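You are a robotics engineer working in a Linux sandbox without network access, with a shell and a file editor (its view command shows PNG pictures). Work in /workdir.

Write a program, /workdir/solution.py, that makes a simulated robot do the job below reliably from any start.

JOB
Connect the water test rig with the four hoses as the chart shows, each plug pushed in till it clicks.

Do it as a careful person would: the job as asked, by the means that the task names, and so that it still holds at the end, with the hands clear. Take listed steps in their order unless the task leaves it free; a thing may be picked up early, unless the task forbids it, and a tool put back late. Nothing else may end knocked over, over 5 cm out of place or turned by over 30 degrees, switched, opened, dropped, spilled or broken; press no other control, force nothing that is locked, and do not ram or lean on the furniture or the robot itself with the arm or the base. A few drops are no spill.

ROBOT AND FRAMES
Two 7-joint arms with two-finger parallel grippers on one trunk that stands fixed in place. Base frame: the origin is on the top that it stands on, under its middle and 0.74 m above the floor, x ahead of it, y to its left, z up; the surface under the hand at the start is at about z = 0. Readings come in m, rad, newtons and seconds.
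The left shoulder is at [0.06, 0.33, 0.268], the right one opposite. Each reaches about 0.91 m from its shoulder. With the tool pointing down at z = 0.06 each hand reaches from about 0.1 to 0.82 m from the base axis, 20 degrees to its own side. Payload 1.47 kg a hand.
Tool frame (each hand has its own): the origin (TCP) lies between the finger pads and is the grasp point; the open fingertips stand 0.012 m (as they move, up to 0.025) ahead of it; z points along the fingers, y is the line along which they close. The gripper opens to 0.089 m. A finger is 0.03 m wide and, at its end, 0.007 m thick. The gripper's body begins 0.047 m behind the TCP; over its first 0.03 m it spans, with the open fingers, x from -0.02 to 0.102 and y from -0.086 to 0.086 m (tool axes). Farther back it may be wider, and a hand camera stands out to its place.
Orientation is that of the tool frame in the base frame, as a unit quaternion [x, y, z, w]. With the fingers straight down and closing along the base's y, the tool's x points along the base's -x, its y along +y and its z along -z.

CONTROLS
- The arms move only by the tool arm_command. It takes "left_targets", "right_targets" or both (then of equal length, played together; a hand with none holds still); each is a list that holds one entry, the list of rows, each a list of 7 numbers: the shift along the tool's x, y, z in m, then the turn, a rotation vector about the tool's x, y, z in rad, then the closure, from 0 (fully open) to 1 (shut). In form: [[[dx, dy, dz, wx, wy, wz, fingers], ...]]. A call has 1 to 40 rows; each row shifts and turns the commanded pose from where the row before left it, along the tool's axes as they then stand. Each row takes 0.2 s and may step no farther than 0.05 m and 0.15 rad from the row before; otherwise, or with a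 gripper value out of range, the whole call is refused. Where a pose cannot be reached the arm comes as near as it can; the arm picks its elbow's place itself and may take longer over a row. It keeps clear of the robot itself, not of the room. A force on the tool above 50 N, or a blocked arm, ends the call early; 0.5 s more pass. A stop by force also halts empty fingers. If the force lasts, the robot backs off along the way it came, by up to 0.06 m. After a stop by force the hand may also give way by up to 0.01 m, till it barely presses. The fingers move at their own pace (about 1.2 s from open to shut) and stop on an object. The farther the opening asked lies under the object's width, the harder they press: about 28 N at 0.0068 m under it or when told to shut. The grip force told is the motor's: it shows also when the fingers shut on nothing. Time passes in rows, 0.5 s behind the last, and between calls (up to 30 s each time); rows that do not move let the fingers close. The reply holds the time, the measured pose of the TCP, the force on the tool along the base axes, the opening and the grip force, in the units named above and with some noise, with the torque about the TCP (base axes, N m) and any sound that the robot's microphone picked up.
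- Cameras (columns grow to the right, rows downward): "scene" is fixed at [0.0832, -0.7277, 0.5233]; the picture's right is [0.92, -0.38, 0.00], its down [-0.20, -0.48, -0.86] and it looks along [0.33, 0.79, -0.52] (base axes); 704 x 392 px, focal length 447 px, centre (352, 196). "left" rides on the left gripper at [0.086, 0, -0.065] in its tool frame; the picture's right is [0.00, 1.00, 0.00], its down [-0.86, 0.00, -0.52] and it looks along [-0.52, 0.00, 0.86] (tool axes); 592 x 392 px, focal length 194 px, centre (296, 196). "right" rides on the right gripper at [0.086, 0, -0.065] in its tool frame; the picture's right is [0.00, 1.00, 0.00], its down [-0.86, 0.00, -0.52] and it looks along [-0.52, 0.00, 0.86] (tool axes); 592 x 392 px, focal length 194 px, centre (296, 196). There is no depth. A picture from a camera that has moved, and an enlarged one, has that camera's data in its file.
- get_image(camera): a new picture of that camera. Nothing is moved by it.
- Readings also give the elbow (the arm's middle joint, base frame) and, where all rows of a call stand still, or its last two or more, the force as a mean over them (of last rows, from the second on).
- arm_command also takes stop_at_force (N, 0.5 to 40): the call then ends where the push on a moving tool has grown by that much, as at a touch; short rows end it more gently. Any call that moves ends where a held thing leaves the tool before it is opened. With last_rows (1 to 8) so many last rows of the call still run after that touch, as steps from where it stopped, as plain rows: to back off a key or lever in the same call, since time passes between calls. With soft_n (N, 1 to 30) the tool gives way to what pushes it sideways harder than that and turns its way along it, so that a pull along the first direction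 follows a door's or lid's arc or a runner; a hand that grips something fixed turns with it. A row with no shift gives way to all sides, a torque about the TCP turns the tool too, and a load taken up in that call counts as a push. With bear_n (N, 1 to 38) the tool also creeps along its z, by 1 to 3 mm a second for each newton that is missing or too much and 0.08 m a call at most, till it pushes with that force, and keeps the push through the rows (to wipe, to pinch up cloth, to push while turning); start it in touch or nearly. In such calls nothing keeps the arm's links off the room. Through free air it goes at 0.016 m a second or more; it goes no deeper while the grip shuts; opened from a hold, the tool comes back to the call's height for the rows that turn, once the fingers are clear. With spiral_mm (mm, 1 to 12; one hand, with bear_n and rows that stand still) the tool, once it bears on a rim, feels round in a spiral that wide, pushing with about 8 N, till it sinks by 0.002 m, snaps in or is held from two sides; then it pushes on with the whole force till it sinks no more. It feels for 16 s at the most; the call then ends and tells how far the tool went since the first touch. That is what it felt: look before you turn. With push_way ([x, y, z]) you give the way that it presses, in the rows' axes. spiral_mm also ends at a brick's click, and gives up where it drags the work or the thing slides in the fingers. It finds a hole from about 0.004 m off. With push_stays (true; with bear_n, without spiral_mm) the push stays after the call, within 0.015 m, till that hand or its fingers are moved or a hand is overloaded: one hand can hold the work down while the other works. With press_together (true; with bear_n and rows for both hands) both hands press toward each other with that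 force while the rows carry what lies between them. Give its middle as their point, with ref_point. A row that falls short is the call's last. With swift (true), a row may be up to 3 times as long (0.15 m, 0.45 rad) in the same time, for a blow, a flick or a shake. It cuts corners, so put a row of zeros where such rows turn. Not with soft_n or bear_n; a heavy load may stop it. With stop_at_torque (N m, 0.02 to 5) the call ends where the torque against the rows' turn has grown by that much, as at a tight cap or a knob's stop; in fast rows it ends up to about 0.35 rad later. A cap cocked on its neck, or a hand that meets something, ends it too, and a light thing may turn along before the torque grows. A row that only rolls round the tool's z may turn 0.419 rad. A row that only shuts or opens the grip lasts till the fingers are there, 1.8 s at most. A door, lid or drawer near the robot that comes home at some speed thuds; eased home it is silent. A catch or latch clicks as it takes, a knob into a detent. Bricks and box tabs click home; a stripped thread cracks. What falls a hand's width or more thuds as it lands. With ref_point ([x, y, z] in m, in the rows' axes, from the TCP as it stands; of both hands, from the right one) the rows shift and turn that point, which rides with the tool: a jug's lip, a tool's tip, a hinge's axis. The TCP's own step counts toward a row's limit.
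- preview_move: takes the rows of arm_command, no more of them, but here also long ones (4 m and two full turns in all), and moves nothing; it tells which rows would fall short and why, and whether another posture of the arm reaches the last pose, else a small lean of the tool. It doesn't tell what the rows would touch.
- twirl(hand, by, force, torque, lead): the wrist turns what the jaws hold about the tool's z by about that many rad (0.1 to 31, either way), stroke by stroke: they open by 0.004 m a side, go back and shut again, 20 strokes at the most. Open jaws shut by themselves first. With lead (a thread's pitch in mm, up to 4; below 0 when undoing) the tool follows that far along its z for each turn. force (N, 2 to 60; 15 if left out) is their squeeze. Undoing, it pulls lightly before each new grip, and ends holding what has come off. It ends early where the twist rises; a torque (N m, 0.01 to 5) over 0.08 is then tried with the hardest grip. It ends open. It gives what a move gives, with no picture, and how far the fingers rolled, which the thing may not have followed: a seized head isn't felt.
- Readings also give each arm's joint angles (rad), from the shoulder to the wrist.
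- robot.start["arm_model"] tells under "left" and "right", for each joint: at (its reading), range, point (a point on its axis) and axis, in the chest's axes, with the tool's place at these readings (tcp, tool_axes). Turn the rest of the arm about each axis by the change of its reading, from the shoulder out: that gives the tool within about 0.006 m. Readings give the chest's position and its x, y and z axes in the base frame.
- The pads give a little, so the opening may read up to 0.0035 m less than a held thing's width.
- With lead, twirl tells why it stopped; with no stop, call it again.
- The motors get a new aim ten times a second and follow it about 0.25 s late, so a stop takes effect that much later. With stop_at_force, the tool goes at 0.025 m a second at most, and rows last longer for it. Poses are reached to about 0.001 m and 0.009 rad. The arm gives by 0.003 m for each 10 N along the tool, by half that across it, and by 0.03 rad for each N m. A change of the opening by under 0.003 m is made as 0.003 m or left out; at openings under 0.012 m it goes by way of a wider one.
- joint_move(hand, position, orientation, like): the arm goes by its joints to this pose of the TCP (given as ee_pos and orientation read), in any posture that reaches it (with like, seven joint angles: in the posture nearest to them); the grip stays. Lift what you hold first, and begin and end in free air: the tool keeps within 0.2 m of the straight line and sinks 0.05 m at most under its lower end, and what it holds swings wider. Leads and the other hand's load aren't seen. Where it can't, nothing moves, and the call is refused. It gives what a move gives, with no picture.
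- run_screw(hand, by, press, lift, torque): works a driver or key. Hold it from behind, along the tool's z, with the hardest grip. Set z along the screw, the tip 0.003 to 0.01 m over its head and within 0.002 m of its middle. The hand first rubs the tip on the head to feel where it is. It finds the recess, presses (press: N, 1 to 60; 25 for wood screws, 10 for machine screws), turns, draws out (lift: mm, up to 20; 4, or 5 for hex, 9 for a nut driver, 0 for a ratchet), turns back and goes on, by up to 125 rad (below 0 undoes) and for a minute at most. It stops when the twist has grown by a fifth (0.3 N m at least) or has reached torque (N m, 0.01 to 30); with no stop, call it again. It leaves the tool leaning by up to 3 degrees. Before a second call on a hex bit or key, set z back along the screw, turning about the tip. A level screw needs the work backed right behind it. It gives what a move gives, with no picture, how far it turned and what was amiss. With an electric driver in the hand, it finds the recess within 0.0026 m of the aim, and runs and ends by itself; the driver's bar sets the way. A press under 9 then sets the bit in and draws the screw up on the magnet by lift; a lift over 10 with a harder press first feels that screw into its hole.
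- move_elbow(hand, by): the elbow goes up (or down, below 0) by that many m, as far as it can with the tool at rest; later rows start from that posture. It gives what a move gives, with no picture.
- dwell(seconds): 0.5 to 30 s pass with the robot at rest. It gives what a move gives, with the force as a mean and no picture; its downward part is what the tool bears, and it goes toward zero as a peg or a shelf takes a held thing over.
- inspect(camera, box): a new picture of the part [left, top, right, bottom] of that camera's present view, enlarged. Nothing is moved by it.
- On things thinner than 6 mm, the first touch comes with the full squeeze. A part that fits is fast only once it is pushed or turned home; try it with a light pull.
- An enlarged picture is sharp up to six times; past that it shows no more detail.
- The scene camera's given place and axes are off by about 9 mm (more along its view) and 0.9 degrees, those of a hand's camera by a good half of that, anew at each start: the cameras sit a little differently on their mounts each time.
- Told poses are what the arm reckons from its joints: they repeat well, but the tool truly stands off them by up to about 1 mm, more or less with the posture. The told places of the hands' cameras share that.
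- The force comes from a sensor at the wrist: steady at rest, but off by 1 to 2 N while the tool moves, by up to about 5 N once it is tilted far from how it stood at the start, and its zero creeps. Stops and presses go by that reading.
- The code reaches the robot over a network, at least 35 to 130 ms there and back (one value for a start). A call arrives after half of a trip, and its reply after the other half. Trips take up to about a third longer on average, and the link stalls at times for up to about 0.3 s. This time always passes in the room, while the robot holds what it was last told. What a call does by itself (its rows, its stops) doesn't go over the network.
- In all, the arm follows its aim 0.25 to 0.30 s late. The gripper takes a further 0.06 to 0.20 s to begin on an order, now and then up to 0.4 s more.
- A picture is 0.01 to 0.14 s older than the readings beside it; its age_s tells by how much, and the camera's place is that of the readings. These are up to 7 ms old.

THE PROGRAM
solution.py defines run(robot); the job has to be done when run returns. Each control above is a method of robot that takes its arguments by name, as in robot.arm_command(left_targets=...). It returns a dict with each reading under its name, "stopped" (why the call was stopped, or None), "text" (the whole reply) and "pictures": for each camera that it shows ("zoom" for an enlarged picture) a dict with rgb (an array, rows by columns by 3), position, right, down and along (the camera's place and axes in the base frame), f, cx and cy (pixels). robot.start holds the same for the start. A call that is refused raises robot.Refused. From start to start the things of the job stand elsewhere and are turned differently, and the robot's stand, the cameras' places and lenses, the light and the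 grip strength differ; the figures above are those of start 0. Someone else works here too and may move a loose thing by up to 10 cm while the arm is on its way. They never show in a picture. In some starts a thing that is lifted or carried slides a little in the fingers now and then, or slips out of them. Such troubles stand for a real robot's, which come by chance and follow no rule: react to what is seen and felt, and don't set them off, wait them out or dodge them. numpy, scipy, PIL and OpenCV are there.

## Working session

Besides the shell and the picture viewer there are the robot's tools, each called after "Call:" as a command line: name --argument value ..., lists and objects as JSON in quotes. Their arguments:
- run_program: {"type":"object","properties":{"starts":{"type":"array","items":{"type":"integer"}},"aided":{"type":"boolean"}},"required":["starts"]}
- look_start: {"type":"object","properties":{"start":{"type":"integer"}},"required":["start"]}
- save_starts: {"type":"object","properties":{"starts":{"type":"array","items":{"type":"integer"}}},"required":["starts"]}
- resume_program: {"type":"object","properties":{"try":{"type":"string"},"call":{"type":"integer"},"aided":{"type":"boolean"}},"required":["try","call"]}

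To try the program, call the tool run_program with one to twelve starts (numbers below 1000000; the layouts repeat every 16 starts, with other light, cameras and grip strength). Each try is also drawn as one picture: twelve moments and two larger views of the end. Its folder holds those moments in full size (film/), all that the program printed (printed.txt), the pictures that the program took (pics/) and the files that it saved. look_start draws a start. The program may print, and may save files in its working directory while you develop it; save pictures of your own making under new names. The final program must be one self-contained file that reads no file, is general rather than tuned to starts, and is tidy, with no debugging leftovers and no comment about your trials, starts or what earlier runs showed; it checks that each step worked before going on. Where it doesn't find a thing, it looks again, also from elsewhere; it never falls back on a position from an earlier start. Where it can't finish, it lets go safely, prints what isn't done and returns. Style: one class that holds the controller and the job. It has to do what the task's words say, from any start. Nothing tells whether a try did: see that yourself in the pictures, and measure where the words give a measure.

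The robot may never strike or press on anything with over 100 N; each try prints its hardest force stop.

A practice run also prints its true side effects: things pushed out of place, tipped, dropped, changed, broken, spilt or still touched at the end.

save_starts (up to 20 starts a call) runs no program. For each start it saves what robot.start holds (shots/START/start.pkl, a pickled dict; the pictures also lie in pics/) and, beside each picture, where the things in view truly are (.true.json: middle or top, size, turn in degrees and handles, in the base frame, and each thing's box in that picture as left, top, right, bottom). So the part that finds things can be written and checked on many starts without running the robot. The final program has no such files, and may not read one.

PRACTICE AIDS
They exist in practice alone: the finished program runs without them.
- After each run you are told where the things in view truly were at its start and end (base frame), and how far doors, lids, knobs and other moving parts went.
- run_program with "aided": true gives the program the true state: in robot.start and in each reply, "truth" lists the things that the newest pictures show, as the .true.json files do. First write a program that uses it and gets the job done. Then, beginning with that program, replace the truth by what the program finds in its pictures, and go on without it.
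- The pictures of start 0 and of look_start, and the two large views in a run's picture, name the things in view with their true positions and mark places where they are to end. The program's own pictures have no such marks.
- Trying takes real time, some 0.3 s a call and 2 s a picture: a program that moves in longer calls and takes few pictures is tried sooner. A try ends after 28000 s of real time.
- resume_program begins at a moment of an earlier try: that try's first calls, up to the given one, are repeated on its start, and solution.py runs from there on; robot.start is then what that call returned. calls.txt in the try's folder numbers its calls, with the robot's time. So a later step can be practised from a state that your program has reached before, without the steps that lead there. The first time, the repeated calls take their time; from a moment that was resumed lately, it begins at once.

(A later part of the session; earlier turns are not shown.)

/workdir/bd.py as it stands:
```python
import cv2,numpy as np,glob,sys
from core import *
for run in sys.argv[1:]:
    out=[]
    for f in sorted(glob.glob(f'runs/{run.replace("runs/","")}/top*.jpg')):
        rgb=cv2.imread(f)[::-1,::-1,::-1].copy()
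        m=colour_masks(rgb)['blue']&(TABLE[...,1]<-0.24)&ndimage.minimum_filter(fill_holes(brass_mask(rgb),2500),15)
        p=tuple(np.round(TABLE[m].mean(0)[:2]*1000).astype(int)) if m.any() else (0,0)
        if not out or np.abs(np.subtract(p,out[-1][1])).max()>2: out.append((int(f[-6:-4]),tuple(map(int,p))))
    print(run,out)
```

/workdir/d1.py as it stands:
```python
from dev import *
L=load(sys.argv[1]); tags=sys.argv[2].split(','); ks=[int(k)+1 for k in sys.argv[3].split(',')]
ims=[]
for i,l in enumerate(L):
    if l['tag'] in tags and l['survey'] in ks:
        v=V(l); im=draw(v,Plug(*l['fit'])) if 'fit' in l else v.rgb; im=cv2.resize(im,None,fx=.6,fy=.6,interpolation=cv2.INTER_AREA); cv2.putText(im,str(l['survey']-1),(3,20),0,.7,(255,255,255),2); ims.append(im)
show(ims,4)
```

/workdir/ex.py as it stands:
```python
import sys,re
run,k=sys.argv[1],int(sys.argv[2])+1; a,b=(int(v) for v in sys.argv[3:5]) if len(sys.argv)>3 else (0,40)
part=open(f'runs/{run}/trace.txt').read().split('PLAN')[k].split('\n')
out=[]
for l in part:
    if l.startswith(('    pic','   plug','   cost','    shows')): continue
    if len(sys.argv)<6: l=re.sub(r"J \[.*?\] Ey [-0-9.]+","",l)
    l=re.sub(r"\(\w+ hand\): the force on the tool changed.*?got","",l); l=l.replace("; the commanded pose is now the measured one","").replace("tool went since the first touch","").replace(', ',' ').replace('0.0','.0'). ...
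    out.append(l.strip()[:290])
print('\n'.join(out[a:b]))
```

Call:
run_program --starts '[89,90,77,87,72,68,76,78,75,66,79,67]'

```text
start 89: the program ran to its end; ended at 1157 s after 766 calls; force stops 0; side effects: none; picture: runs/036_start89/film.png
truly, at the start (base frame, m): blue hose middle [0.308, -0.046, 0.004]; blue hose plug middle [0.273, 0.176, 0.008], turned -169.0 degrees; blue hose plug middle [0.344, -0.268, 0.008], turned 14.0 degrees; green hose middle [0.19, 0.055, 0.006]; green hose plug middle [0.176, 0.277, 0.007], turned 178.0 degrees; green hose plug middle [0.253, -0.158, 0.007], turned -149.0 degrees; yellow hose middle [0.328, 0.072, 0.004]; yellow hose plug middle [0.308, 0.295, 0.008], turned -173.0 degrees; yellow hose plug middle [0.347, -0.152, 0.008], turned 10.0 degrees; red hose middle [0.216, 0.033, 0.004]; red hose plug middle [0.255, 0.253, 0.008], turned -4.0 degrees; red hose plug middle [0.159, -0.184, 0.008], turned -5.0 degrees; hose chart middle [0.603, -0.06, 0.133], turned -86.0 degrees; blue button middle [0.243, -0.37, 0.019], turned -90.0 degrees; display module middle [0.307, -0.397, 0.015], turned -90.0 degrees; red button middle [0.243, -0.415, 0.019], turned -90.0 degrees
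truly, at the end (base frame, m): blue hose middle [0.263, 0.15, 0.018]; blue hose plug middle [0.365, 0.272, 0.038], turned 158.0 degrees; blue hose plug middle [0.365, 0.028, 0.037], turned -94.0 degrees; green hose middle [0.259, 0.072, 0.027]; green hose plug middle [0.365, 0.188, 0.038], turned -82.0 degrees; green hose plug middle [0.365, -0.032, 0.038], turned 91.0 degrees; yellow hose middle [0.273, -0.045, 0.025]; yellow hose plug middle [0.365, 0.102, 0.038], turned 107.0 degrees; yellow hose plug middle [0.365, -0.188, 0.038], turned 96.0 degrees; red hose middle [0.296, -0.124, 0.048]; red hose plug middle [0.365, -0.108, 0.038], turned 93.0 degrees; red hose plug middle [0.365, -0.258, 0.038], turned 89.0 degrees; hose chart middle [0.603, -0.06, 0.133], turned -86.0 degrees; blue button middle [0.243, -0.37, 0.019], turned -90.0 degrees; display module middle [0.307, -0.397, 0.015], turned -90.0 degrees; red button middle [0.243, -0.415, 0.019], turned -90.0 degrees

start 90: the program ran to its end; ended at 1905 s after 1208 calls; force stops 0; side effects: none; picture: runs/036_start90/film.png
truly, at the start (base frame, m): blue hose middle [0.239, 0.027, 0.004]; blue hose plug middle [0.24, 0.251, 0.008], turned -178.0 degrees; blue hose plug middle [0.237, -0.198, 0.008], turned 4.0 degrees; green hose middle [0.128, 0.033, 0.004]; green hose plug middle [0.158, 0.255, 0.008], turned 174.0 degrees; green hose plug middle [0.098, -0.19, 0.008], turned 171.0 degrees; yellow hose middle [0.286, 0.004, 0.004]; yellow hose plug middle [0.283, 0.228, 0.008], turned -177.0 degrees; yellow hose plug middle [0.289, -0.221, 0.008], turned 5.0 degrees; red hose middle [0.205, 0.082, 0.004]; red hose plug middle [0.208, 0.306, 0.008], turned -30.0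 degrees; red hose plug middle [0.203, -0.143, 0.008], turned 4.0 degrees; hose chart middle [0.547, 0.075, 0.133], turned -89.0 degrees; display module middle [0.257, -0.397, 0.015], turned -90.0 degrees; blue button middle [0.193, -0.37, 0.019], turned -90.0 degrees
truly, at the end (base frame, m): blue hose middle [0.213, 0.147, 0.02]; blue hose plug middle [0.315, 0.272, 0.038], turned 170.0 degrees; blue hose plug middle [0.315, 0.028, 0.038], turned -148.0 degrees; green hose middle [0.207, 0.078, 0.024]; green hose plug middle [0.315, 0.188, 0.038], turned 94.0 degrees; green hose plug middle [0.315, -0.032, 0.038], turned -93.0 degrees; yellow hose middle [0.224, -0.042, 0.023]; yellow hose plug middle [0.315, 0.102, 0.038], turned -91.0 degrees; yellow hose plug middle [0.315, -0.188, 0.038], turned 92.0 degrees; red hose middle [0.201, -0.178, 0.019]; red hose plug middle [0.315, -0.108, 0.038], turned 96.0 degrees; red hose plug middle [0.315, -0.258, 0.038], turned 145.0 degrees; hose chart middle [0.547, 0.075, 0.133], turned -89.0 degrees; blue button middle [0.193, -0.37, 0.019], turned -90.0 degrees; display module middle [0.257, -0.397, 0.015], turned -90.0 degrees; red button middle [0.193, -0.415, 0.019], turned -90.0 degrees

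start 77: the program ran to its end; ended at 1157 s after 802 calls; force stops 0; side effects: none; picture: runs/036_start77/film.png
truly, at the start (base frame, m): blue hose middle [0.275, -0.038, 0.004]; blue hose plug middle [0.268, 0.186, 0.008], turned -176.0 degrees; blue hose plug middle [0.281, -0.263, 0.008], turned 6.0 degrees; green hose middle [0.162, -0.025, 0.004]; green hose plug middle [0.12, 0.195, 0.008], turned -168.0 degrees; green hose plug middle [0.204, -0.246, 0.008], turned -171.0 degrees; yellow hose middle [0.336, -0.034, 0.006]; yellow hose plug middle [0.357, 0.189, 0.007], turned -7.0 degrees; yellow hose plug middle [0.337, -0.258, 0.007], turned 4.0 degrees; red hose middle [0.315, 0.126, 0.004]; red hose plug middle [0.287, 0.349, 0.008], turned -165.0 degrees; red hose plug middle [0.35, -0.096, 0.008], turned 13.0 degrees; hose chart middle [0.601, 0.03, 0.133], turned -87.0 degrees; blue button middle [0.243, -0.37, 0.019], turned -90.0 degrees; display module middle [0.307, -0.397, 0.015], turned -90.0 degrees; red button middle [0.243, -0.415, 0.019], turned -90.0 degrees
truly, at the end (base frame, m): blue hose middle [0.263, 0.149, 0.018]; blue hose plug middle [0.365, 0.272, 0.038], turned -102.0 degrees; blue hose plug middle [0.365, 0.028, 0.038], turned -114.0 degrees; green hose middle [0.258, 0.078, 0.02]; green hose plug middle [0.365, 0.188, 0.038], turned 104.0 degrees; green hose plug middle [0.365, -0.032, 0.038], turned -96.0 degrees; yellow hose middle [0.273, -0.044, 0.02]; yellow hose plug middle [0.365, 0.102, 0.038], turned -92.0 degrees; yellow hose plug middle [0.365, -0.188, 0.038], turned 91.0 degrees; red hose middle [0.253, -0.178, 0.019]; red hose plug middle [0.365, -0.108, 0.038], turned -104.0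 degrees; red hose plug middle [0.365, -0.258, 0.038], turned 95.0 degrees; blue button middle [0.243, -0.37, 0.019], turned -90.0 degrees; display module middle [0.307, -0.397, 0.015], turned -90.0 degrees; hose chart middle [0.601, 0.03, 0.133], turned -87.0 degrees; red button middle [0.243, -0.415, 0.019], turned -90.0 degrees

start 87: the program ran to its end; ended at 1050 s after 708 calls; force stops 0; side effects: none; picture: runs/036_start87/film.png
truly, at the start (base frame, m): blue hose middle [0.282, 0.02, 0.004]; blue hose plug middle [0.277, 0.244, 0.008], turned -176.0 degrees; blue hose plug middle [0.288, -0.205, 0.008], turned 6.0 degrees; green hose middle [0.199, -0.037, 0.004]; green hose plug middle [0.176, 0.186, 0.008], turned -173.0 degrees; green hose plug middle [0.221, -0.261, 0.008], turned -176.0 degrees; yellow hose middle [0.324, 0.067, 0.006]; yellow hose plug middle [0.34, 0.29, 0.008], turned -5.0 degrees; yellow hose plug middle [0.302, -0.157, 0.008], turned -30.0 degrees; red hose middle [0.327, -0.037, 0.006]; red hose plug middle [0.358, 0.182, 0.008], turned 91.0 degrees; red hose plug middle [0.341, -0.259, 0.008], turned 170.0 degrees; hose chart middle [0.607, 0.087, 0.133], turned -97.0 degrees; display module middle [0.307, -0.397, 0.015], turned -90.0 degrees; blue button middle [0.243, -0.37, 0.019], turned -90.0 degrees; panel key rack middle [0.271, -0.415, 0.004], turned -90.0 degrees
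truly, at the end (base frame, m): blue hose middle [0.263, 0.15, 0.019]; blue hose plug middle [0.365, 0.272, 0.038], turned -172.0 degrees; blue hose plug middle [0.365, 0.028, 0.038], turned -93.0 degrees; green hose middle [0.258, 0.078, 0.022]; green hose plug middle [0.365, 0.188, 0.038], turned 94.0 degrees; green hose plug middle [0.365, -0.032, 0.038], turned -94.0 degrees; yellow hose middle [0.274, -0.043, 0.022]; yellow hose plug middle [0.365, 0.102, 0.038], turned -88.0 degrees; yellow hose plug middle [0.365, -0.188, 0.038], turned 89.0 degrees; red hose middle [0.253, -0.177, 0.02]; red hose plug middle [0.365, -0.108, 0.038], turned -91.0 degrees; red hose plug middle [0.365, -0.258, 0.038], turned 94.0 degrees; blue button middle [0.243, -0.37, 0.019], turned -90.0 degrees; hose chart middle [0.607, 0.087, 0.133], turned -97.0 degrees; display module middle [0.307, -0.397, 0.015], turned -90.0 degrees; red button middle [0.243, -0.415, 0.019], turned -90.0 degrees

start 72: the program ran to its end; ended at 1133 s after 772 calls; force stops 0; side effects: none; picture: runs/036_start72/film.png
truly, at the start (base frame, m): blue hose middle [0.215, 0.009, 0.004]; blue hose plug middle [0.221, 0.233, 0.008], turned -176.0 degrees; blue hose plug middle [0.21, -0.216, 0.008], turned 4.0 degrees; green hose middle [0.157, -0.012, 0.005]; green hose plug middle [0.266, 0.18, 0.013], turned 152.0 degrees; green hose plug middle [0.097, -0.226, 0.007], turned 172.0 degrees; yellow hose middle [0.273, 0.165, 0.004]; yellow hose plug middle [0.261, 0.389, 0.008], turned -175.0 degrees; yellow hose plug middle [0.285, -0.06, 0.008], turned 13.0 degrees; red hose middle [0.156, 0.171, 0.004]; red hose plug middle [0.103, -0.047, 0.008], turned -9.0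 degrees; hose chart middle [0.539, 0.081, 0.133], turned -90.0 degrees; display module middle [0.257, -0.297, 0.015], turned -90.0 degrees; blue button middle [0.193, -0.27, 0.019], turned -90.0 degrees; panel key rack middle [0.221, -0.315, 0.004], turned -90.0 degrees; red button middle [0.193, -0.315, 0.019], turned -90.0 degrees
truly, at the end (base frame, m): blue hose middle [0.213, 0.25, 0.019]; blue hose plug middle [0.315, 0.372, 0.038], turned 105.0 degrees; blue hose plug middle [0.315, 0.128, 0.038], turned -95.0 degrees; green hose middle [0.207, 0.179, 0.025]; green hose plug middle [0.315, 0.288, 0.038], turned 90.0 degrees; green hose plug middle [0.315, 0.068, 0.037], turned -89.0 degrees; yellow hose middle [0.224, 0.056, 0.02]; yellow hose plug middle [0.315, 0.202, 0.038], turned -98.0 degrees; yellow hose plug middle [0.315, -0.088, 0.038], turned 97.0 degrees; red hose middle [0.202, -0.083, 0.019]; red hose plug middle [0.315, -0.008, 0.038], turned 92.0 degrees; red hose plug middle [0.315, -0.158, 0.037], turned -99.0 degrees; display module middle [0.257, -0.297, 0.015], turned -90.0 degrees; blue button middle [0.193, -0.27, 0.019], turned -90.0 degrees; hose chart middle [0.539, 0.081, 0.133], turned -90.0 degrees; red button middle [0.193, -0.315, 0.019], turned -90.0 degrees

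start 68: the program ran to its end; ended at 1088 s after 753 calls; force stops 0; side effects: none; picture: runs/036_start68/film.png
truly, at the start (base frame, m): blue hose middle [0.294, -0.054, 0.005]; blue hose plug middle [0.295, 0.169, 0.008], turned 10.0 degrees; blue hose plug middle [0.323, -0.276, 0.008], turned 5.0 degrees; green hose middle [0.209, -0.037, 0.004]; green hose plug middle [0.212, 0.187, 0.008], turned -178.0 degrees; green hose plug middle [0.189, -0.261, 0.008], turned 158.0 degrees; yellow hose middle [0.322, -0.087, 0.004]; yellow hose plug middle [0.356, 0.135, 0.008], turned 178.0 degrees; yellow hose plug middle [0.277, -0.307, 0.008], turned 79.0 degrees; red hose middle [0.24, -0.016, 0.006]; red hose plug middle [0.27, 0.206, 0.007], turned -2.0 degrees; red hose plug middle [0.18, -0.232, 0.008], turned -36.0 degrees; hose chart middle [0.599, 0.098, 0.133], turned -87.0 degrees; blue button middle [0.243, -0.37, 0.019], turned -90.0 degrees; display module middle [0.307, -0.397, 0.015], turned -90.0 degrees
truly, at the end (base frame, m): blue hose middle [0.268, 0.156, 0.025]; blue hose plug middle [0.365, 0.272, 0.038], turned -89.0 degrees; blue hose plug middle [0.365, 0.028, 0.038], turned 89.0 degrees; green hose middle [0.258, 0.08, 0.023]; green hose plug middle [0.365, 0.188, 0.038], turned -125.0 degrees; green hose plug middle [0.365, -0.032, 0.038], turned -96.0 degrees; yellow hose middle [0.273, -0.044, 0.022]; yellow hose plug middle [0.365, 0.102, 0.038], turned 98.0 degrees; yellow hose plug middle [0.365, -0.188, 0.038], turned 165.0 degrees; red hose middle [0.252, -0.182, 0.02]; red hose plug middle [0.365, -0.108, 0.038], turned -91.0 degrees; red hose plug middle [0.365, -0.258, 0.038], turned 91.0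 degrees; hose chart middle [0.599, 0.098, 0.133], turned -87.0 degrees; blue button middle [0.243, -0.37, 0.019], turned -90.0 degrees; display module middle [0.307, -0.397, 0.015], turned -90.0 degrees; red button middle [0.243, -0.415, 0.019], turned -90.0 degrees

start 76: the program ran to its end; ended at 1132 s after 753 calls; force stops 0; side effects: none; picture: runs/036_start76/film.png
truly, at the start (base frame, m): blue hose middle [0.34, -0.097, 0.006]; blue hose plug middle [0.283, 0.117, 0.008], turned -163.0 degrees; blue hose plug middle [0.345, -0.32, 0.007], turned 175.0 degrees; green hose middle [0.209, -0.111, 0.004]; green hose plug middle [0.161, 0.108, 0.008], turned -166.0 degrees; green hose plug middle [0.257, -0.331, 0.008], turned -169.0 degrees; yellow hose middle [0.327, 0.008, 0.007]; yellow hose plug middle [0.351, 0.231, 0.007], turned 174.0 degrees; yellow hose plug middle [0.306, -0.216, 0.007], turned 179.0 degrees; red hose middle [0.278, -0.075, 0.004]; red hose plug middle [0.249, 0.147, 0.008], turned 1.0 degrees; red hose plug middle [0.306, -0.298, 0.008], turned 12.0 degrees; hose chart middle [0.598, -0.035, 0.133], turned -89.0 degrees; blue button middle [0.243, -0.42, 0.019], turned -90.0 degrees; display module middle [0.307, -0.447, 0.015], turned -90.0 degrees
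truly, at the end (base frame, m): blue hose middle [0.263, 0.1, 0.019]; blue hose plug middle [0.365, 0.222, 0.038], turned -95.0 degrees; blue hose plug middle [0.365, -0.022, 0.038], turned -122.0 degrees; green hose middle [0.258, 0.029, 0.02]; green hose plug middle [0.365, 0.138, 0.038], turned -137.0 degrees; green hose plug middle [0.365, -0.082, 0.038], turned -99.0 degrees; yellow hose middle [0.273, -0.094, 0.019]; yellow hose plug middle [0.365, 0.052, 0.037], turned 97.0 degrees; yellow hose plug middle [0.365, -0.238, 0.038], turned -136.0 degrees; red hose middle [0.252, -0.232, 0.02]; red hose plug middle [0.365, -0.158, 0.038], turned -116.0 degrees; red hose plug middle [0.365, -0.308, 0.038], turned 96.0 degrees; hose chart middle [0.598, -0.035, 0.133], turned -89.0 degrees; blue button middle [0.243, -0.42, 0.019], turned -90.0 degrees

start 78: the program ran to its end; ended at 1063 s after 747 calls; force stops 0; side effects: none; picture: runs/036_start78/film.png
truly, at the start (base frame, m): blue hose middle [0.274, 0.045, 0.004]; blue hose plug middle [0.259, 0.269, 0.008], turned -174.0 degrees; blue hose plug middle [0.29, -0.179, 0.008], turned 9.0 degrees; green hose middle [0.155, 0.003, 0.004]; green hose plug middle [0.206, 0.221, 0.008], turned 168.0 degrees; yellow hose middle [0.337, 0.019, 0.004]; yellow hose plug middle [0.324, 0.243, 0.008], turned -175.0 degrees; yellow hose plug middle [0.35, -0.206, 0.008], turned 8.0 degrees; red hose middle [0.214, -0.104, 0.005]; red hose plug middle [0.269, -0.322, 0.007], turned 14.0 degrees; hose chart middle [0.596, 0.013, 0.133], turned -90.0 degrees; display module middle [0.307, -0.447, 0.015], turned -90.0 degrees; blue button middle [0.243, -0.42, 0.019], turned -90.0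 degrees; red button middle [0.243, -0.465, 0.019], turned -90.0 degrees; panel key rack middle [0.271, -0.465, 0.004], turned -90.0 degrees; buzzer middle [0.307, -0.51, 0.014], turned -90.0 degrees
truly, at the end (base frame, m): blue hose middle [0.263, 0.1, 0.018]; blue hose plug middle [0.365, 0.222, 0.038], turned 98.0 degrees; blue hose plug middle [0.365, -0.022, 0.037], turned -97.0 degrees; green hose middle [0.258, 0.027, 0.021]; green hose plug middle [0.365, 0.138, 0.038], turned 95.0 degrees; green hose plug middle [0.365, -0.082, 0.038], turned 127.0 degrees; yellow hose middle [0.273, -0.094, 0.022]; yellow hose plug middle [0.365, 0.052, 0.038], turned 94.0 degrees; yellow hose plug middle [0.365, -0.238, 0.038], turned 94.0 degrees; red hose middle [0.252, -0.233, 0.019]; red hose plug middle [0.365, -0.158, 0.038], turned 95.0 degrees; red hose plug middle [0.365, -0.308, 0.038], turned 129.0 degrees; hose chart middle [0.596, 0.013, 0.133], turned -90.0 degrees; blue button middle [0.243, -0.42, 0.019], turned -90.0 degrees

start 75: the program ran to its end; ended at 1083 s after 742 calls; force stops 0; side effects: none; picture: runs/036_start75/film.png
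truly, at the start (base frame, m): blue hose middle [0.301, -0.089, 0.004]; blue hose plug middle [0.278, 0.135, 0.008], turned -172.0 degrees; blue hose plug middle [0.325, -0.312, 0.008], turned 10.0 degrees; green hose plug middle [0.132, -0.271, 0.008], turned 173.0 degrees; yellow hose middle [0.333, -0.014, 0.004]; yellow hose plug middle [0.328, 0.21, 0.008], turned -177.0 degrees; yellow hose plug middle [0.337, -0.239, 0.008], turned 6.0 degrees; red hose middle [0.207, -0.096, 0.004]; red hose plug middle [0.217, 0.128, 0.008], turned -21.0 degrees; red hose plug middle [0.196, -0.32, 0.008], turned 1.0 degrees; hose chart middle [0.592, -0.013, 0.133], turned -89.0 degrees; display module middle [0.307, -0.447, 0.015], turned -90.0 degrees; blue button middle [0.243, -0.42, 0.019], turned -90.0 degrees; panel key rack middle [0.271, -0.465, 0.004], turned -90.0 degrees; red button middle [0.243, -0.465, 0.019], turned -90.0 degrees; buzzer middle [0.307, -0.51, 0.014], turned -90.0 degrees
truly, at the end (base frame, m): blue hose middle [0.263, 0.103, 0.019]; blue hose plug middle [0.365, 0.222, 0.038], turned -149.0 degrees; blue hose plug middle [0.365, -0.022, 0.038], turned -94.0 degrees; green hose middle [0.258, 0.029, 0.02]; green hose plug middle [0.365, 0.138, 0.038], turned 104.0 degrees; green hose plug middle [0.365, -0.082, 0.037], turned -94.0 degrees; yellow hose middle [0.274, -0.095, 0.02]; yellow hose plug middle [0.365, 0.052, 0.038], turned -95.0 degrees; yellow hose plug middle [0.365, -0.238, 0.038], turned 95.0 degrees; red hose middle [0.252, -0.233, 0.019]; red hose plug middle [0.365, -0.158, 0.037], turned 95.0 degrees; red hose plug middle [0.365, -0.308, 0.038], turned -95.0 degrees; hose chart middle [0.592, -0.013, 0.133],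 turned -89.0 degrees; blue button middle [0.243, -0.42, 0.019], turned -90.0 degrees

start 66: the program ran to its end; ended at 1208 s after 780 calls; force stops 0; side effects: none; picture: runs/036_start66/film.png
truly, at the start (base frame, m): blue hose middle [0.295, -0.076, 0.004]; blue hose plug middle [0.264, 0.146, 0.008], turned -168.0 degrees; blue hose plug middle [0.326, -0.299, 0.008], turned 16.0 degrees; green hose middle [0.193, -0.054, 0.006]; green hose plug middle [0.133, 0.162, 0.007], turned -165.0 degrees; green hose plug middle [0.252, -0.271, 0.007], turned -165.0 degrees; yellow hose middle [0.341, 0.08, 0.004]; yellow hose plug middle [0.343, 0.304, 0.008], turned 177.0 degrees; yellow hose plug middle [0.352, -0.145, 0.008], turned 18.0 degrees; red hose middle [0.202, 0.001, 0.004]; red hose plug middle [0.217, 0.224, 0.008], turned 2.0 degrees; red hose plug middle [0.162, -0.219, 0.008], turned 1.0 degrees; hose chart middle [0.61, 0.01, 0.133], turned -86.0 degrees
truly, at the end (base frame, m): blue hose middle [0.263, 0.15, 0.019]; blue hose plug middle [0.365, 0.272, 0.038], turned 147.0 degrees; blue hose plug middle [0.365, 0.028, 0.038], turned -98.0 degrees; green hose middle [0.257, 0.078, 0.026]; green hose plug middle [0.365, 0.188, 0.038], turned 90.0 degrees; green hose plug middle [0.365, -0.032, 0.038], turned -90.0 degrees; yellow hose middle [0.274, -0.044, 0.019]; yellow hose plug middle [0.365, 0.102, 0.038], turned 95.0 degrees; yellow hose plug middle [0.365, -0.188, 0.038], turned 94.0 degrees; red hose middle [0.252, -0.183, 0.019]; red hose plug middle [0.365, -0.108, 0.038], turned 97.0 degrees; red hose plug middle [0.365, -0.258, 0.038], turned -134.0 degrees; blue button middle [0.243, -0.37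, 0.019], turned -90.0 degrees; hose chart middle [0.61, 0.01, 0.133], turned -86.0 degrees; display module middle [0.307, -0.397, 0.015], turned -90.0 degrees; red button middle [0.243, -0.415, 0.019], turned -90.0 degrees

start 79: the program ran to its end; ended at 1032 s after 731 calls; force stops 0; side effects: none; picture: runs/036_start79/film.png
truly, at the start (base frame, m): blue hose middle [0.286, -0.008, 0.004]; blue hose plug middle [0.277, 0.216, 0.008], turned -175.0 degrees; blue hose plug middle [0.296, -0.233, 0.008], turned 7.0 degrees; green hose middle [0.2, -0.143, 0.004]; green hose plug middle [0.24, -0.364, 0.008], turned -171.0 degrees; yellow hose middle [0.33, 0.057, 0.004]; yellow hose plug middle [0.319, 0.281, 0.008], turned -175.0 degrees; yellow hose plug middle [0.341, -0.167, 0.008], turned 7.0 degrees; red hose middle [0.205, -0.014, 0.004]; red hose plug middle [0.243, -0.236, 0.008], turned 14.0 degrees; display module middle [0.307, -0.447, 0.015], turned -90.0 degrees; blue button middle [0.243, -0.42, 0.019], turned -90.0 degrees; hose chart middle [0.6, 0.027, 0.133], turned -88.0 degrees; red button middle [0.243, -0.465, 0.019], turned -90.0 degrees; panel key rack middle [0.271, -0.465, 0.004], turned -90.0 degrees; buzzer middle [0.307, -0.51, 0.014], turned -90.0 degrees
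truly, at the end (base frame, m): blue hose middle [0.264, 0.103, 0.019]; blue hose plug middle [0.365, 0.222, 0.038], turned 152.0 degrees; blue hose plug middle [0.365, -0.022, 0.038], turned -93.0 degrees; green hose middle [0.258, 0.029, 0.019]; green hose plug middle [0.365, 0.138, 0.038], turned 102.0 degrees; green hose plug middle [0.365, -0.082, 0.037], turned -95.0 degrees; yellow hose middle [0.274, -0.094, 0.02]; yellow hose plug middle [0.365, 0.052, 0.038], turned -95.0 degrees; yellow hose plug middle [0.365, -0.238, 0.038], turned 96.0 degrees; red hose middle [0.252, -0.232, 0.019]; red hose plug middle [0.365, -0.158, 0.038], turned 98.0 degrees; red hose plug middle [0.365, -0.308, 0.038], turned -171.0 degrees; hose chart middle [0.6, 0.027, 0.133], turned -88.0 degrees; blue button middle [0.243, -0.42, 0.019], turned -90.0 degrees

start 67: the program ran to its end; ended at 1093 s after 754 calls; force stops 0; side effects: none; picture: runs/036_start67/film.png
truly, at the start (base frame, m): blue hose middle [0.255, -0.098, 0.004]; blue hose plug middle [0.268, 0.126, 0.008], turned -180.0 degrees; blue hose plug middle [0.242, -0.322, 0.008], turned 2.0 degrees; green hose middle [0.263, 0.065, 0.006]; green hose plug middle [0.286, 0.287, 0.007], turned 171.0 degrees; green hose plug middle [0.278, -0.158, 0.008], turned -149.0 degrees; yellow hose middle [0.336, -0.025, 0.004]; yellow hose plug middle [0.348, 0.199, 0.008], turned 179.0 degrees; yellow hose plug middle [0.323, -0.249, 0.008], turned 1.0 degrees; red hose middle [0.194, -0.009, 0.004]; red hose plug middle [0.214, -0.232, 0.008], turned 7.0 degrees; hose chart middle [0.603, -0.075, 0.133], turned -94.0 degrees; display module middle [0.307, -0.447, 0.015], turned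 -90.0 degrees; blue button middle [0.243, -0.42, 0.019], turned -90.0 degrees; red button middle [0.243, -0.465, 0.019], turned -90.0 degrees; panel key rack middle [0.271, -0.465, 0.004], turned -90.0 degrees
truly, at the end (base frame, m): blue hose middle [0.263, 0.097, 0.022]; blue hose plug middle [0.365, 0.222, 0.038], turned -113.0 degrees; blue hose plug middle [0.365, -0.022, 0.038], turned 92.0 degrees; green hose middle [0.258, 0.028, 0.023]; green hose plug middle [0.365, 0.138, 0.038], turned 90.0 degrees; green hose plug middle [0.365, -0.082, 0.037], turned -90.0 degrees; yellow hose middle [0.273, -0.094, 0.021]; yellow hose plug middle [0.365, 0.052, 0.038], turned 93.0 degrees; yellow hose plug middle [0.365, -0.238, 0.038], turned 99.0 degrees; red hose middle [0.252, -0.233, 0.019]; red hose plug middle [0.365, -0.158, 0.038], turned 93.0 degrees; red hose plug middle [0.365, -0.308, 0.038], turned 160.0 degrees; hose chart middle [0.603, -0.075, 0.133], turned -94.0 degrees; blue button middle [0.243, -0.42, 0.019], turned -90.0 degrees
```

```bash
cd /workdir; python3 tr.py runs/036*; python3 bd.py runs/036* | grep -v "))\]$" ; python3 bd.py runs/036_start79; grep -l -E "leant|blocked|hardest press" runs/036*/trace.txt
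```

```text
== 036_start66
0yS6 1 yellow [302 171 70] S2 L c0.0 @135 h-10,19 f1.2 spiral [ 6.6 -0.3  2.8] rock 0.06 p12.4
 2bS0 3 blue [216 103 -93] [172 142 -110] S3 R c10.5 @221
 4 blue [194 -48 -73] S3 comb20 lean-0.22 R c3.6 @241 dragged 1.2 h-12,22 f6.4 p12.4
 5rS7 6 red [186 -37 97] [155 -60 105] S5 L c3.5 @328
 7 red [144 69 88] S5 comb-50 L c3.8 @348 dragged 3.3 h-12,18 f6.2 p12.3
 8gS1 9 green [202 -166 -87] S4 comb50 lean0.07 Rf c2.9 @441 dragged -10.3 down0,-0,3 FAIL the fingers do not hold what they should
 10 green [180 -154 -89] S4 comb20 R c1.2 @466 dragged -0.3 h-14,20 f8.3 p14.2 0.5/3 0.3/2 0.3/0 0.1/1 0.1/-2 0.6/-0 0.3/-2 0.1/-3 ALL
 == 036_start67
0yS6 1yS2 2rS7 3 red [140 23 93] S5 comb20 L c0.6 @223 dragged 2.3 h-10,18 f7.3 p13.
 4 blue [269 125 86] S0 comb20 L c12.7 @272 dragged 0.9 down0,-0,5 h-12,24 f8.0 p13.6
 5 green [224 101 -91] [191 112 -98] S4 R c12.1 @316
 6 blue [235 -146 -87] S3 comb20 lean0.22 R c4.3 @336 dragged -4.0 h-10,22 f7.0 p12.4
 7 green [228 -21 -88] S4 comb20 R c10.3 @384 dragged -9.5 down0,0,5 h-20,23 f4.5 rock 0.06 p17.1
 8 green [241 291 85] S1 Lf c0.0 @437 h-11,18 f7.4 p13.3 0.3/0 0.1/-0 0.2/-1 0.5/1 0.1/2 0.3/2 0.3/0 0.2/0 ALL
 == 036_start68
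0yS6 1 yellow [323 57 60] [286 54 69] S2 L c4.7 @134
 2yS2 3bS0 4 blue [253 -80 -73] S3 comb20 lean-0.22 R c4.1 @238 dragged 0.2 h-11,22 f8.1 p13.4
 5 red [249 117 -98] [255 157 -98] S7 R c16.3 @282
 6rS7 7 red [229 103 78] S5 comb50 L c4.9 @347 dragged 3.9 down-0,0,5 h-12,25 f10.0 p15.9
 8gS1 9 green [157 -145 -94] S4 Rf c0.0 @440 h-13,20 f9.7 p15.3 0.2/0 0.2/-0 0.2/0 0.2/2 0.3/-1 0.0/-3 -0.1/-2 0.4/0 ALL
 == 036_start72
0yS6 1yS2 2rS7 3rS5 4bS0 5 blue [181 186 -92] [210 174 -83] S3 Lf c3.8 @305
 6 blue [199 172 -83] [169 185 -92] S3 Lf c6.3 @327
 7 blue [165 132 -101] [130 151 -110] S3 Lf c4.7 @349
 8bS3 9gS1 10 green [85 55 -106] [122 29 -97] S4 R c4.1 @460
 11 green [108 -58 -97] S4 lean-0.22 R c1.1 @480 h-10,22 f7.1 p13.2 0.3/2 0.3/2 0.4/2 0.1/0 0.2/2 0.1/-0 0.1/-1 0.2/-2 ALL
 == 036_start75
0 yellow [337 -240 -88] S6 comb20 lean0.22 R c7.0 @92 dragged 2.0 h-10,23 f5.7 p11.7
 1 yellow [305 116 66] S2 comb-20 L c0.5 @135 dragged 3.6 h-12,18 f2.4 spiral [9.  0.2 1. ] p14.2
 2bS0 3 blue [214 56 87] [206 153 79] S3 L c12.1 @222
 4 blue [188 -90 -78] S3 comb20 lean-0.22 R c2.7 @242 dragged -0.7 h-12,23 f7.1 p13.1
 5 red [180 -220 -89] S7 comb50 lean-0.22 Rf c13.1 @285 dragged 1.3 h-11,22 f-2.3 spiral [ 4.2 -0.   2.7] p9.9
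 6 red [176 37 88] S5 comb35 L c1.8 @327 dragged 3.6 h-13,17 f5.9 p11.8
 7gS1 8 green [121 -186 -103] S4 lean-0.30 Rf c1.5 @418 h-11,24 f5.6 p12. 0.2/-3 0.4/-2 0.2/-2 0.1/-2 0.2/-1 0.3/-0 0.2/2 0.5/4 ALL
 == 036_start76
0 yellow [304 -216 -92] S6 comb20 lean-0.22 R c7.7 @92 dragged 2.0 FAIL stopped in row 2 (right hand): the force on the tool changed by as mu
 1 yellow [308 -217 -95] S6 comb20 Rf c6.7 @117 dragged 2.4 h-12,20 f7.9 p13.7
 2yS2 3 red [304 -297 -82] S7 R c8.0 @205 h-10,19 f1.3 spiral [ 6.7 -0.7  1.9] p12.5
 4rS5 5 blue [303 72 98] S0 lean-0.30 L c10.2 @289 raised 40 4 0.85 raised 40 4 0.92 raised 41 3 0.94 h-11,20 f6.7 p12.6
 6 blue [255 -136 -73] S3 comb50 lean-0.22 R c3.6 @336 dragged 1.3 h-11,24 f8.9 p15.
 7gS1 8 green [203 -148 -90] [168 -87 -99] S4 R c3.2 @420
 9 green [164 -167 -83] S4 Rf c0.0 @440 h-11,19 f7.6 p13.8 0.4/0 0.4/2 -0.1/-1 0.1/-1 0.3/-3 0.5/-2 0.8/-2 -0.1/-3 ALL
 == 036_start77
0yS6 1yS2 2bS0 3bS3 4rS7 5 red [259 108 80] S5 comb50 lean-0.22 L c12.1 @302 dragged -11.6 down2,-3,7 FAIL the fingers do not hold what they should
 6 red [238 -72 -84] [211 -87 -76] S5 R c10.4 @325
 7 red [215 -92 -79] [170 -132 -61] S5 R c5.8 @345
 8 red [255 22 42] S5 comb50 lean-0.07 R c4.5 @365 dragged -2.7 down-13,-13,3 FAIL the fingers did not get down
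 9rS5 10 green [129 148 106] [148 81 106] S1 Lf c15.7 @432
 11gS1 12 green [164 -150 -92] S4 Rf c0.0 @497 h-12,19 f7.8 p13.8 0.3/2 0.2/2 0.9/-2 1.0/1 0.3/-1 0.0/-0 0.5/-2 0.0/-2 ALL
 == 036_start78
0yS6 1yS2 2 blue [257 269 93] S0 Lf c8.0 @182 h-11,20 f4.2 rock 0.06 rock -0.12 rock 0.18 rock -0.24 p21.
 3 blue [256 -130 -73] S3 comb20 lean-0.22 R c3.9 @236 dragged -0.1 h-11,22 f5.9 p11.8
 4rS7 5 red [136 28 102] S5 comb-50 L c1.8 @323 dragged 3.6 h-14,18 f8.3 p14.3
 6 green [202 214 80] S1 Lf c11.4 @374 h-12,20 f4.4 rock 0.06 rock -0.12 rock 0.18 rock -0.24 p21.1
 7 green [96 -172 -108] S4 lean0.30 Rf c1.5 @429 h-10,23 f7.0 p13.1 0.4/1 0.0/0 0.1/-1 0.3/-3 0.4/-2 0.2/-2 0.6/0 0.1/2 ALL
 == 036_start79
0yS6 1 yellow [301 118 63] S2 comb-35 L c1.1 @138 dragged 17.5 h-11,19 f7.9 p13.6
 2bS0 3 blue [216 54 -92] [197 168 -109] S3 R c4.9 @224
 4bS3 5 red [234 -240 -69] S7 Rf c11.5 @285 h-11,18 f1.0 spiral [ 7.2 -0.1  1. ] p12.7
 6rS5 7gS1 8 green [161 -201 -94] S4 lean-0.22 R c1.1 @414 h-11,22 f6.6 p12.4 0.4/-2 0.1/-0 0.2/1 0.2/1 -0.1/1 0.2/1 0.4/0 0.0/1 ALL
 == 036_start87
0rS7 1 red [329 119 68] S5 comb-50 lean-0.22 L c5.1 @136 dragged 8.8 h-8,22 f5.8 p14.
 2bS0 3 blue [209 -79 -84] S3 comb20 lean-0.22 R c3.2 @224 dragged -0.4 h-12,24 f8.0 p13.9
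 4yS2 5 yellow [216 -275 -87] S6 comb-20 lean-0.22 R c2.2 @309 dragged 12.5 down1,0,3 h-13,27 f7.2 p13.3
 6gS1 7 green [156 -147 -94] S4 Rf c0.0 @398 h-13,20 f9.0 p15.1 0.1/4 0.4/3 0.6/1 0.4/1 0.3/0 0.3/-2 0.3/-2 0.4/-3 ALL
 == 036_start89
0yS6 1 yellow [298 167 67] S2 comb-20 L c0.8 @136 dragged 6.8 h-14,18 f2.7 spiral [ 8.9 -0.   0.8] p13.8
 2 red [160 -182 -104] S7 Rf c9.9 @178 h-11,17 f-1.1 spiral [5.  0.1 1.1] p11.3
 3 red [218 102 80] S5 L c0.8 @219 down-0,-1,5 h-10,22 f2.5 spiral [ 4.5 -1.3 -0.1] p11.5
 4bS0 5 blue [264 -86 -74] S3 lean-0.30 R c1.7 @312 h-11,23 f2.9 spiral [ 6.3 -0.9  8.2] FAIL the plug slipped out of the fingers
 6bS3 7gS1 8 green [196 -165 -89] S4 comb50 R c1.9 @442 dragged 4.8 h-11,18 f2.0 spiral [ 5.8 -0.7  2.3] p11.4 caught [-1.9 -2.5 -1.9] 0.1/-1 0.0/-2 0.2/-1 0.2/-0 0.4/-3 0.4/0 0.1/0 1.0/2 ALL
 == 036_start90
0yS6 1yS2 2bS0 3bS3 4 red [204 168 -97] [198 119 -97] S7 R c16.3 @257
 5rS7 6 red [182 106 78] S5 comb50 L c2.4 @322 dragged -14.3 FAIL the fingers do not hold what they should
 7 red [185 108 85] S5 comb50 lean0.07 Rf c4.5 @345 dragged 1.0 FAIL the fingers do not hold what they should
 8 red [192 111 87] S5 comb50 lean-0.22 R c5.6 @369 dragged -17.8 FAIL the fingers do not hold what they should
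 9 red [194 114 88] S5 comb50 lean-0.22 Lf c8.4 @392 dragged -15.7 FAIL the fingers do not hold what they should
 10 red [195 92 72] S5 comb35 lean-0.07 L c4.2 @417 dragged -21.6 down0,-1,3 FAIL the fingers do not hold what they should
 11 red [196 111 82] S5 comb50 lean-0.07 Rf c5.8 @440 dragged -1.7 down-1,-30,2 FAIL the fingers did not get down
 12 red [164 -65 94] [137 -83 103] S5 L c3.6 @463
 13 red [192 82 67] S5 comb35 Rf c2.2 @483 dragged -0.9 down-0,-0,5 FAIL the fingers do not hold what they should
 14 red [172 -103 97] [150 -120 105] S5 L c4.6 @507
 15 red [194 81 68] S5 comb20 lean-0.07 R c3.3 @527 dragged -17.9 down-0,1,3 FAIL the fingers do not hold what they should
 16 red [200 99 76] S5 comb20 lean-0.22 Lf c7.0 @550 dragged -15.1 FAIL the fingers do not hold what they should
 17 red [195 109 80] S5 comb35 L c7.7 @575 dragged -18.6 down0,-0,5 FAIL the fingers do not hold what they should
 18 red [193 108 81] S5 comb35 lean-0.22 R c8.3 @598 dragged -16.7 FAIL the fingers do not hold what they should
 19 red [191 111 83] S5 comb50 lean-0.07 Rf c9.4 @621 dragged -18.6 down0,-0,3 FAIL the fingers do not hold what they should thud
 20 red [191 107 81] S5 comb50 Lf c9.9 @646 dragged -18.9 down0,0,6 FAIL the fingers do not hold what they should thud
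 21 red [194 109 82] S5 comb35 lean-0.07 L c11.3 @671 dragged -19.1 down1,-0,4 FAIL the fingers do not hold what they should thud
 22 red [164 -64 94] [136 -83 103] S5 Rf c8.3 @694
 23 red [192 80 65] S5 comb50 lean-0.07 R c3.8 @716 dragged -1.7 FAIL the fingers do not hold what they should
 24 red [153 108 95] S5 comb20 L c1.2 @738 dragged 2.7 FAIL stopped in row 1 (left hand): the force on the tool changed by as muc
 25 red [153 109 94] S5 comb20 lean0.07 Rf c1.5 @763 dragged 3.1 h-13,20 f8.4 p13.9
 26 green [120 74 93] [127 -56 93] S1 L c15.1 @811
 27gS1 28 green [69 -85 74] [112 -113 83] S4 L c3.0 @876
 29 green [102 -163 -100] S4 lean-0.22 Rf c1.1 @896 h-11,24 f9.0 p14.8 0.1/-1 -0.1/0 0.3/-0 2.9/1 0.4/-2 0.1/-2 0.2/-0 1.2/-5 ALL
 runs/036_start79 [(0, (242, -423))]
```

```bash
cd /workdir && cp job.py job_v5.py; cp lib.py lib_v5.py; python3 d1.py 036_start90 locate 6,7,8,10,13,15; for k in 6 7 8 10 13 15; do python3 ex.py 036_start90 $k 0 22 | grep -B3 -E "looking again" | grep -o "gap .*" | tail -1 | tr '\n' ' ';  python3 ex.py 036_start90 $k 0 22 | grep "table fit" | tr '\n' ' '; echo; done
```

```text
gap .0089 table fit [.8 2.1 1.5] yaw 3.2 tilt -1.0 score .67 table fit [ 6.3 13.5 -1.4] yaw 5.4 tilt -13.2 score .65 
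gap .0056 table fit [-.3 .6 1.3] yaw 3.2 tilt -1.7 score .75 table fit [ 1.4 -1.1 2.5] yaw -4.7 tilt -5.8 score .38 
gap .0089 table fit [-.9 -.8 .4] yaw .0 tilt -1.5 score .71 table fit [-2. 17.9 2.4] yaw 1.0 tilt 1.2 score .61 
gap .0089 table fit [1.1 1.4 3.1] yaw 1.0 tilt -2.1 score .91 table fit [ 8.7 19.9 1.3] yaw 4.7 tilt -1.0 score .82 
gap .0056 table fit [.7 1.2 2. ] yaw .9 tilt -.8 score .90 table fit [ 2.7 -.1 -4.2] yaw 5.4 tilt -13.8 score .45 
gap .0089 table fit [.1 1.4 2.8] yaw 1.1 tilt -.2 score .97 table fit [ 4.9 17.2 1.2] yaw 5.1 tilt -.2 score .85 
```

View /workdir/v/a.png

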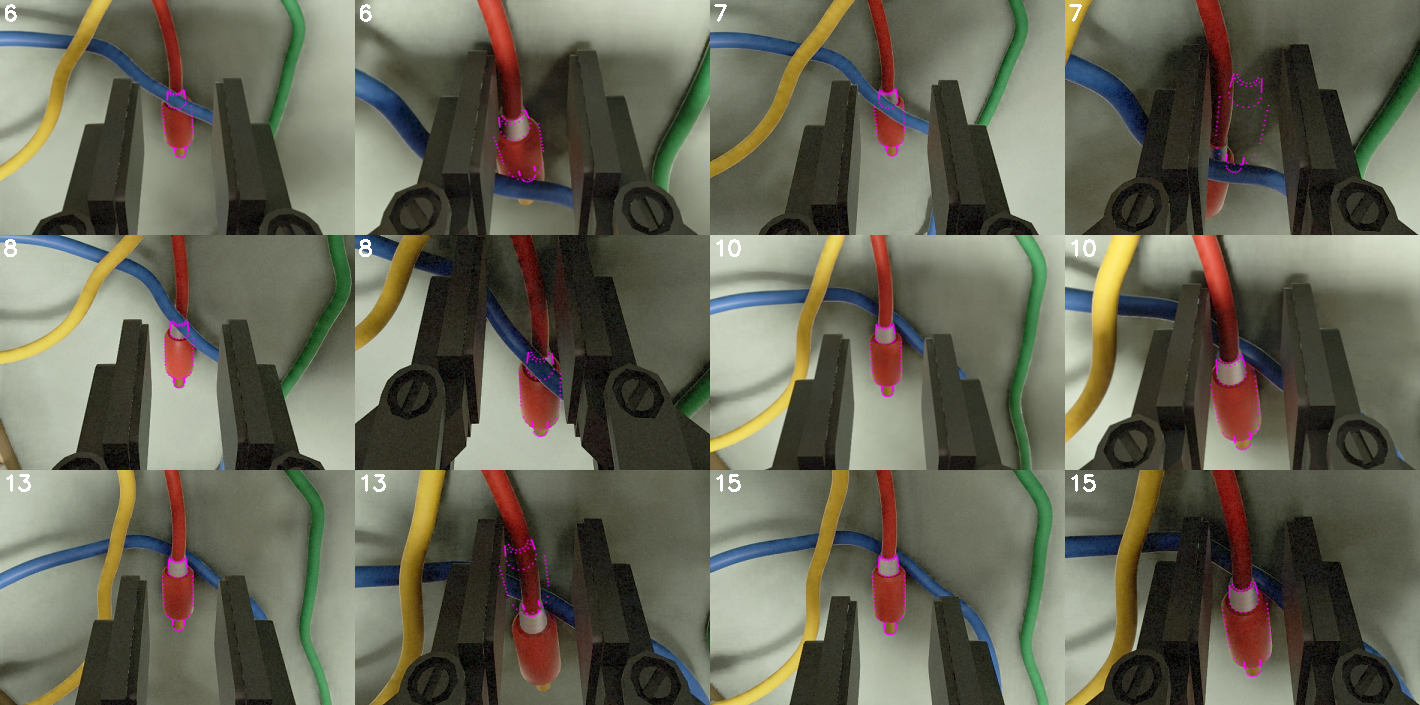

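```bash
cd /workdir && python3 ex.py 036_start78 2 12 52 | cut -c1-110 | sed -E 's/^[0-9]+ [0-9.]+ l move [0-9]+ \[\] err \[[^]]*\]//' | tr '\n' '|' | sed 's/gap .01[0-9]*//g'; grep sights runs/036_start78/trace.txt
```

```text
193 229.5 l move 23 [7] err [.6 .7 .4] [.3202 .2224 .0904] F [.1 -.1 -.2] |194 231.7 l move 8 [15] err [-.4 -.4 -. ] [.3192 .2213 .0565] F [.2 .0 -.3] |hand fit [-11.4 .8 20.1] tilt -1.1 score .82 mouth [.5 1. ]|197 233.4 l move 3 [10] err [-.4 .2 .2] [.3291 .2215 .0575] F [.5 .0 -.6] |198 234.4 l move 2 [6] err [ .5 -.4 -.3] [.336 .2209 .057] F [.2 .0 -.3] | [.3387 .2209 .0572] F [.2 .0 -.2] | [.3416 .2214 .0578] F [.2 .0 -.4] | [.3436 .2212 .0577] F [-1.8 -.1 .0] | [.3437 .221 .0575] F [-7.1 .4 1.8] |first 4.2| [.3438 .2211 .0577] F [-10.6 .5 1.2] | [.3438 .2211 .0578] F [-14.7 .0 2.4] | [.344 .2211 .0581] F [-19.5 .6 1.0] | [.3441 .2211 .0582] F [-24.1 .4 2.9] | [.3442 .2213 .0584] F [-25.3 .8 .5] | [.3443 .2214 .0585] F [-27.5 -.1 1.0] |NOTE rock .06| [.3432 .2214 .0561] F [-24.4 .0 -.5] | [.3433 .2214 .0561] F [-26.9 -1.2 .3] |NOTE rock -.12| [.3457 .2215 .0599] F [-28.3 .5 -3.4] |NOTE rock .18| [.3434 .2215 .0533] F [-25.7 -1.5 -1.6] | [.3435 .2214 .0532] F [-27.6 -.8 -1.7] | [.3485 .2218 .0511] F [-15.9 1.3 -10.5] | [.3489 .2218 .0512] F [-25.4 1.0 1.1] | [.3492 .2221 .0511] F [-28.1 .2 2.1] | [.3495 .2221 .0512] F [-28.5 .4 -.3] | [.3496 .2218 .0516] F [-30.3 1.2 .3] |NOTE rock -.24| [.3605 .2218 .0578] F [-18.9 .0 -8.0]  ['heard: snap']|pushed [21. .5 .5] True| [.3604 .2217 .0577] F [-16.1 .6 -3.0] | [.3603 .2218 .0576] F [-10.2 .0 -2.0] | [.3602 .2218 .0575] F [-5.6 .4 -3.8] | [.3601 .2218 .0573] F [-2.4 1.0 -2.6] | [.36 .222 .0572] F [2.5 1.4 -4.2] | [.3601 .222 .0572] F [-.1 .2 -.1] gap .0252|226 276.4 l move 16 [5] err [-2.2 -.4 .1]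 [.1878 .1096 .1201] F [.4 .0 .0] gap .0252|227 280.1 l swing [.1897 .11 .1197] F [.2 -.1 -.1] gap .0252|right sights 26 miss 0.05 [ 375.9  221.7   37.6  375.7 -308.3   37.8]
left sights 27 miss 0.13 [ 373.7  221.9   38.   374.2 -303.6   38.5]
```

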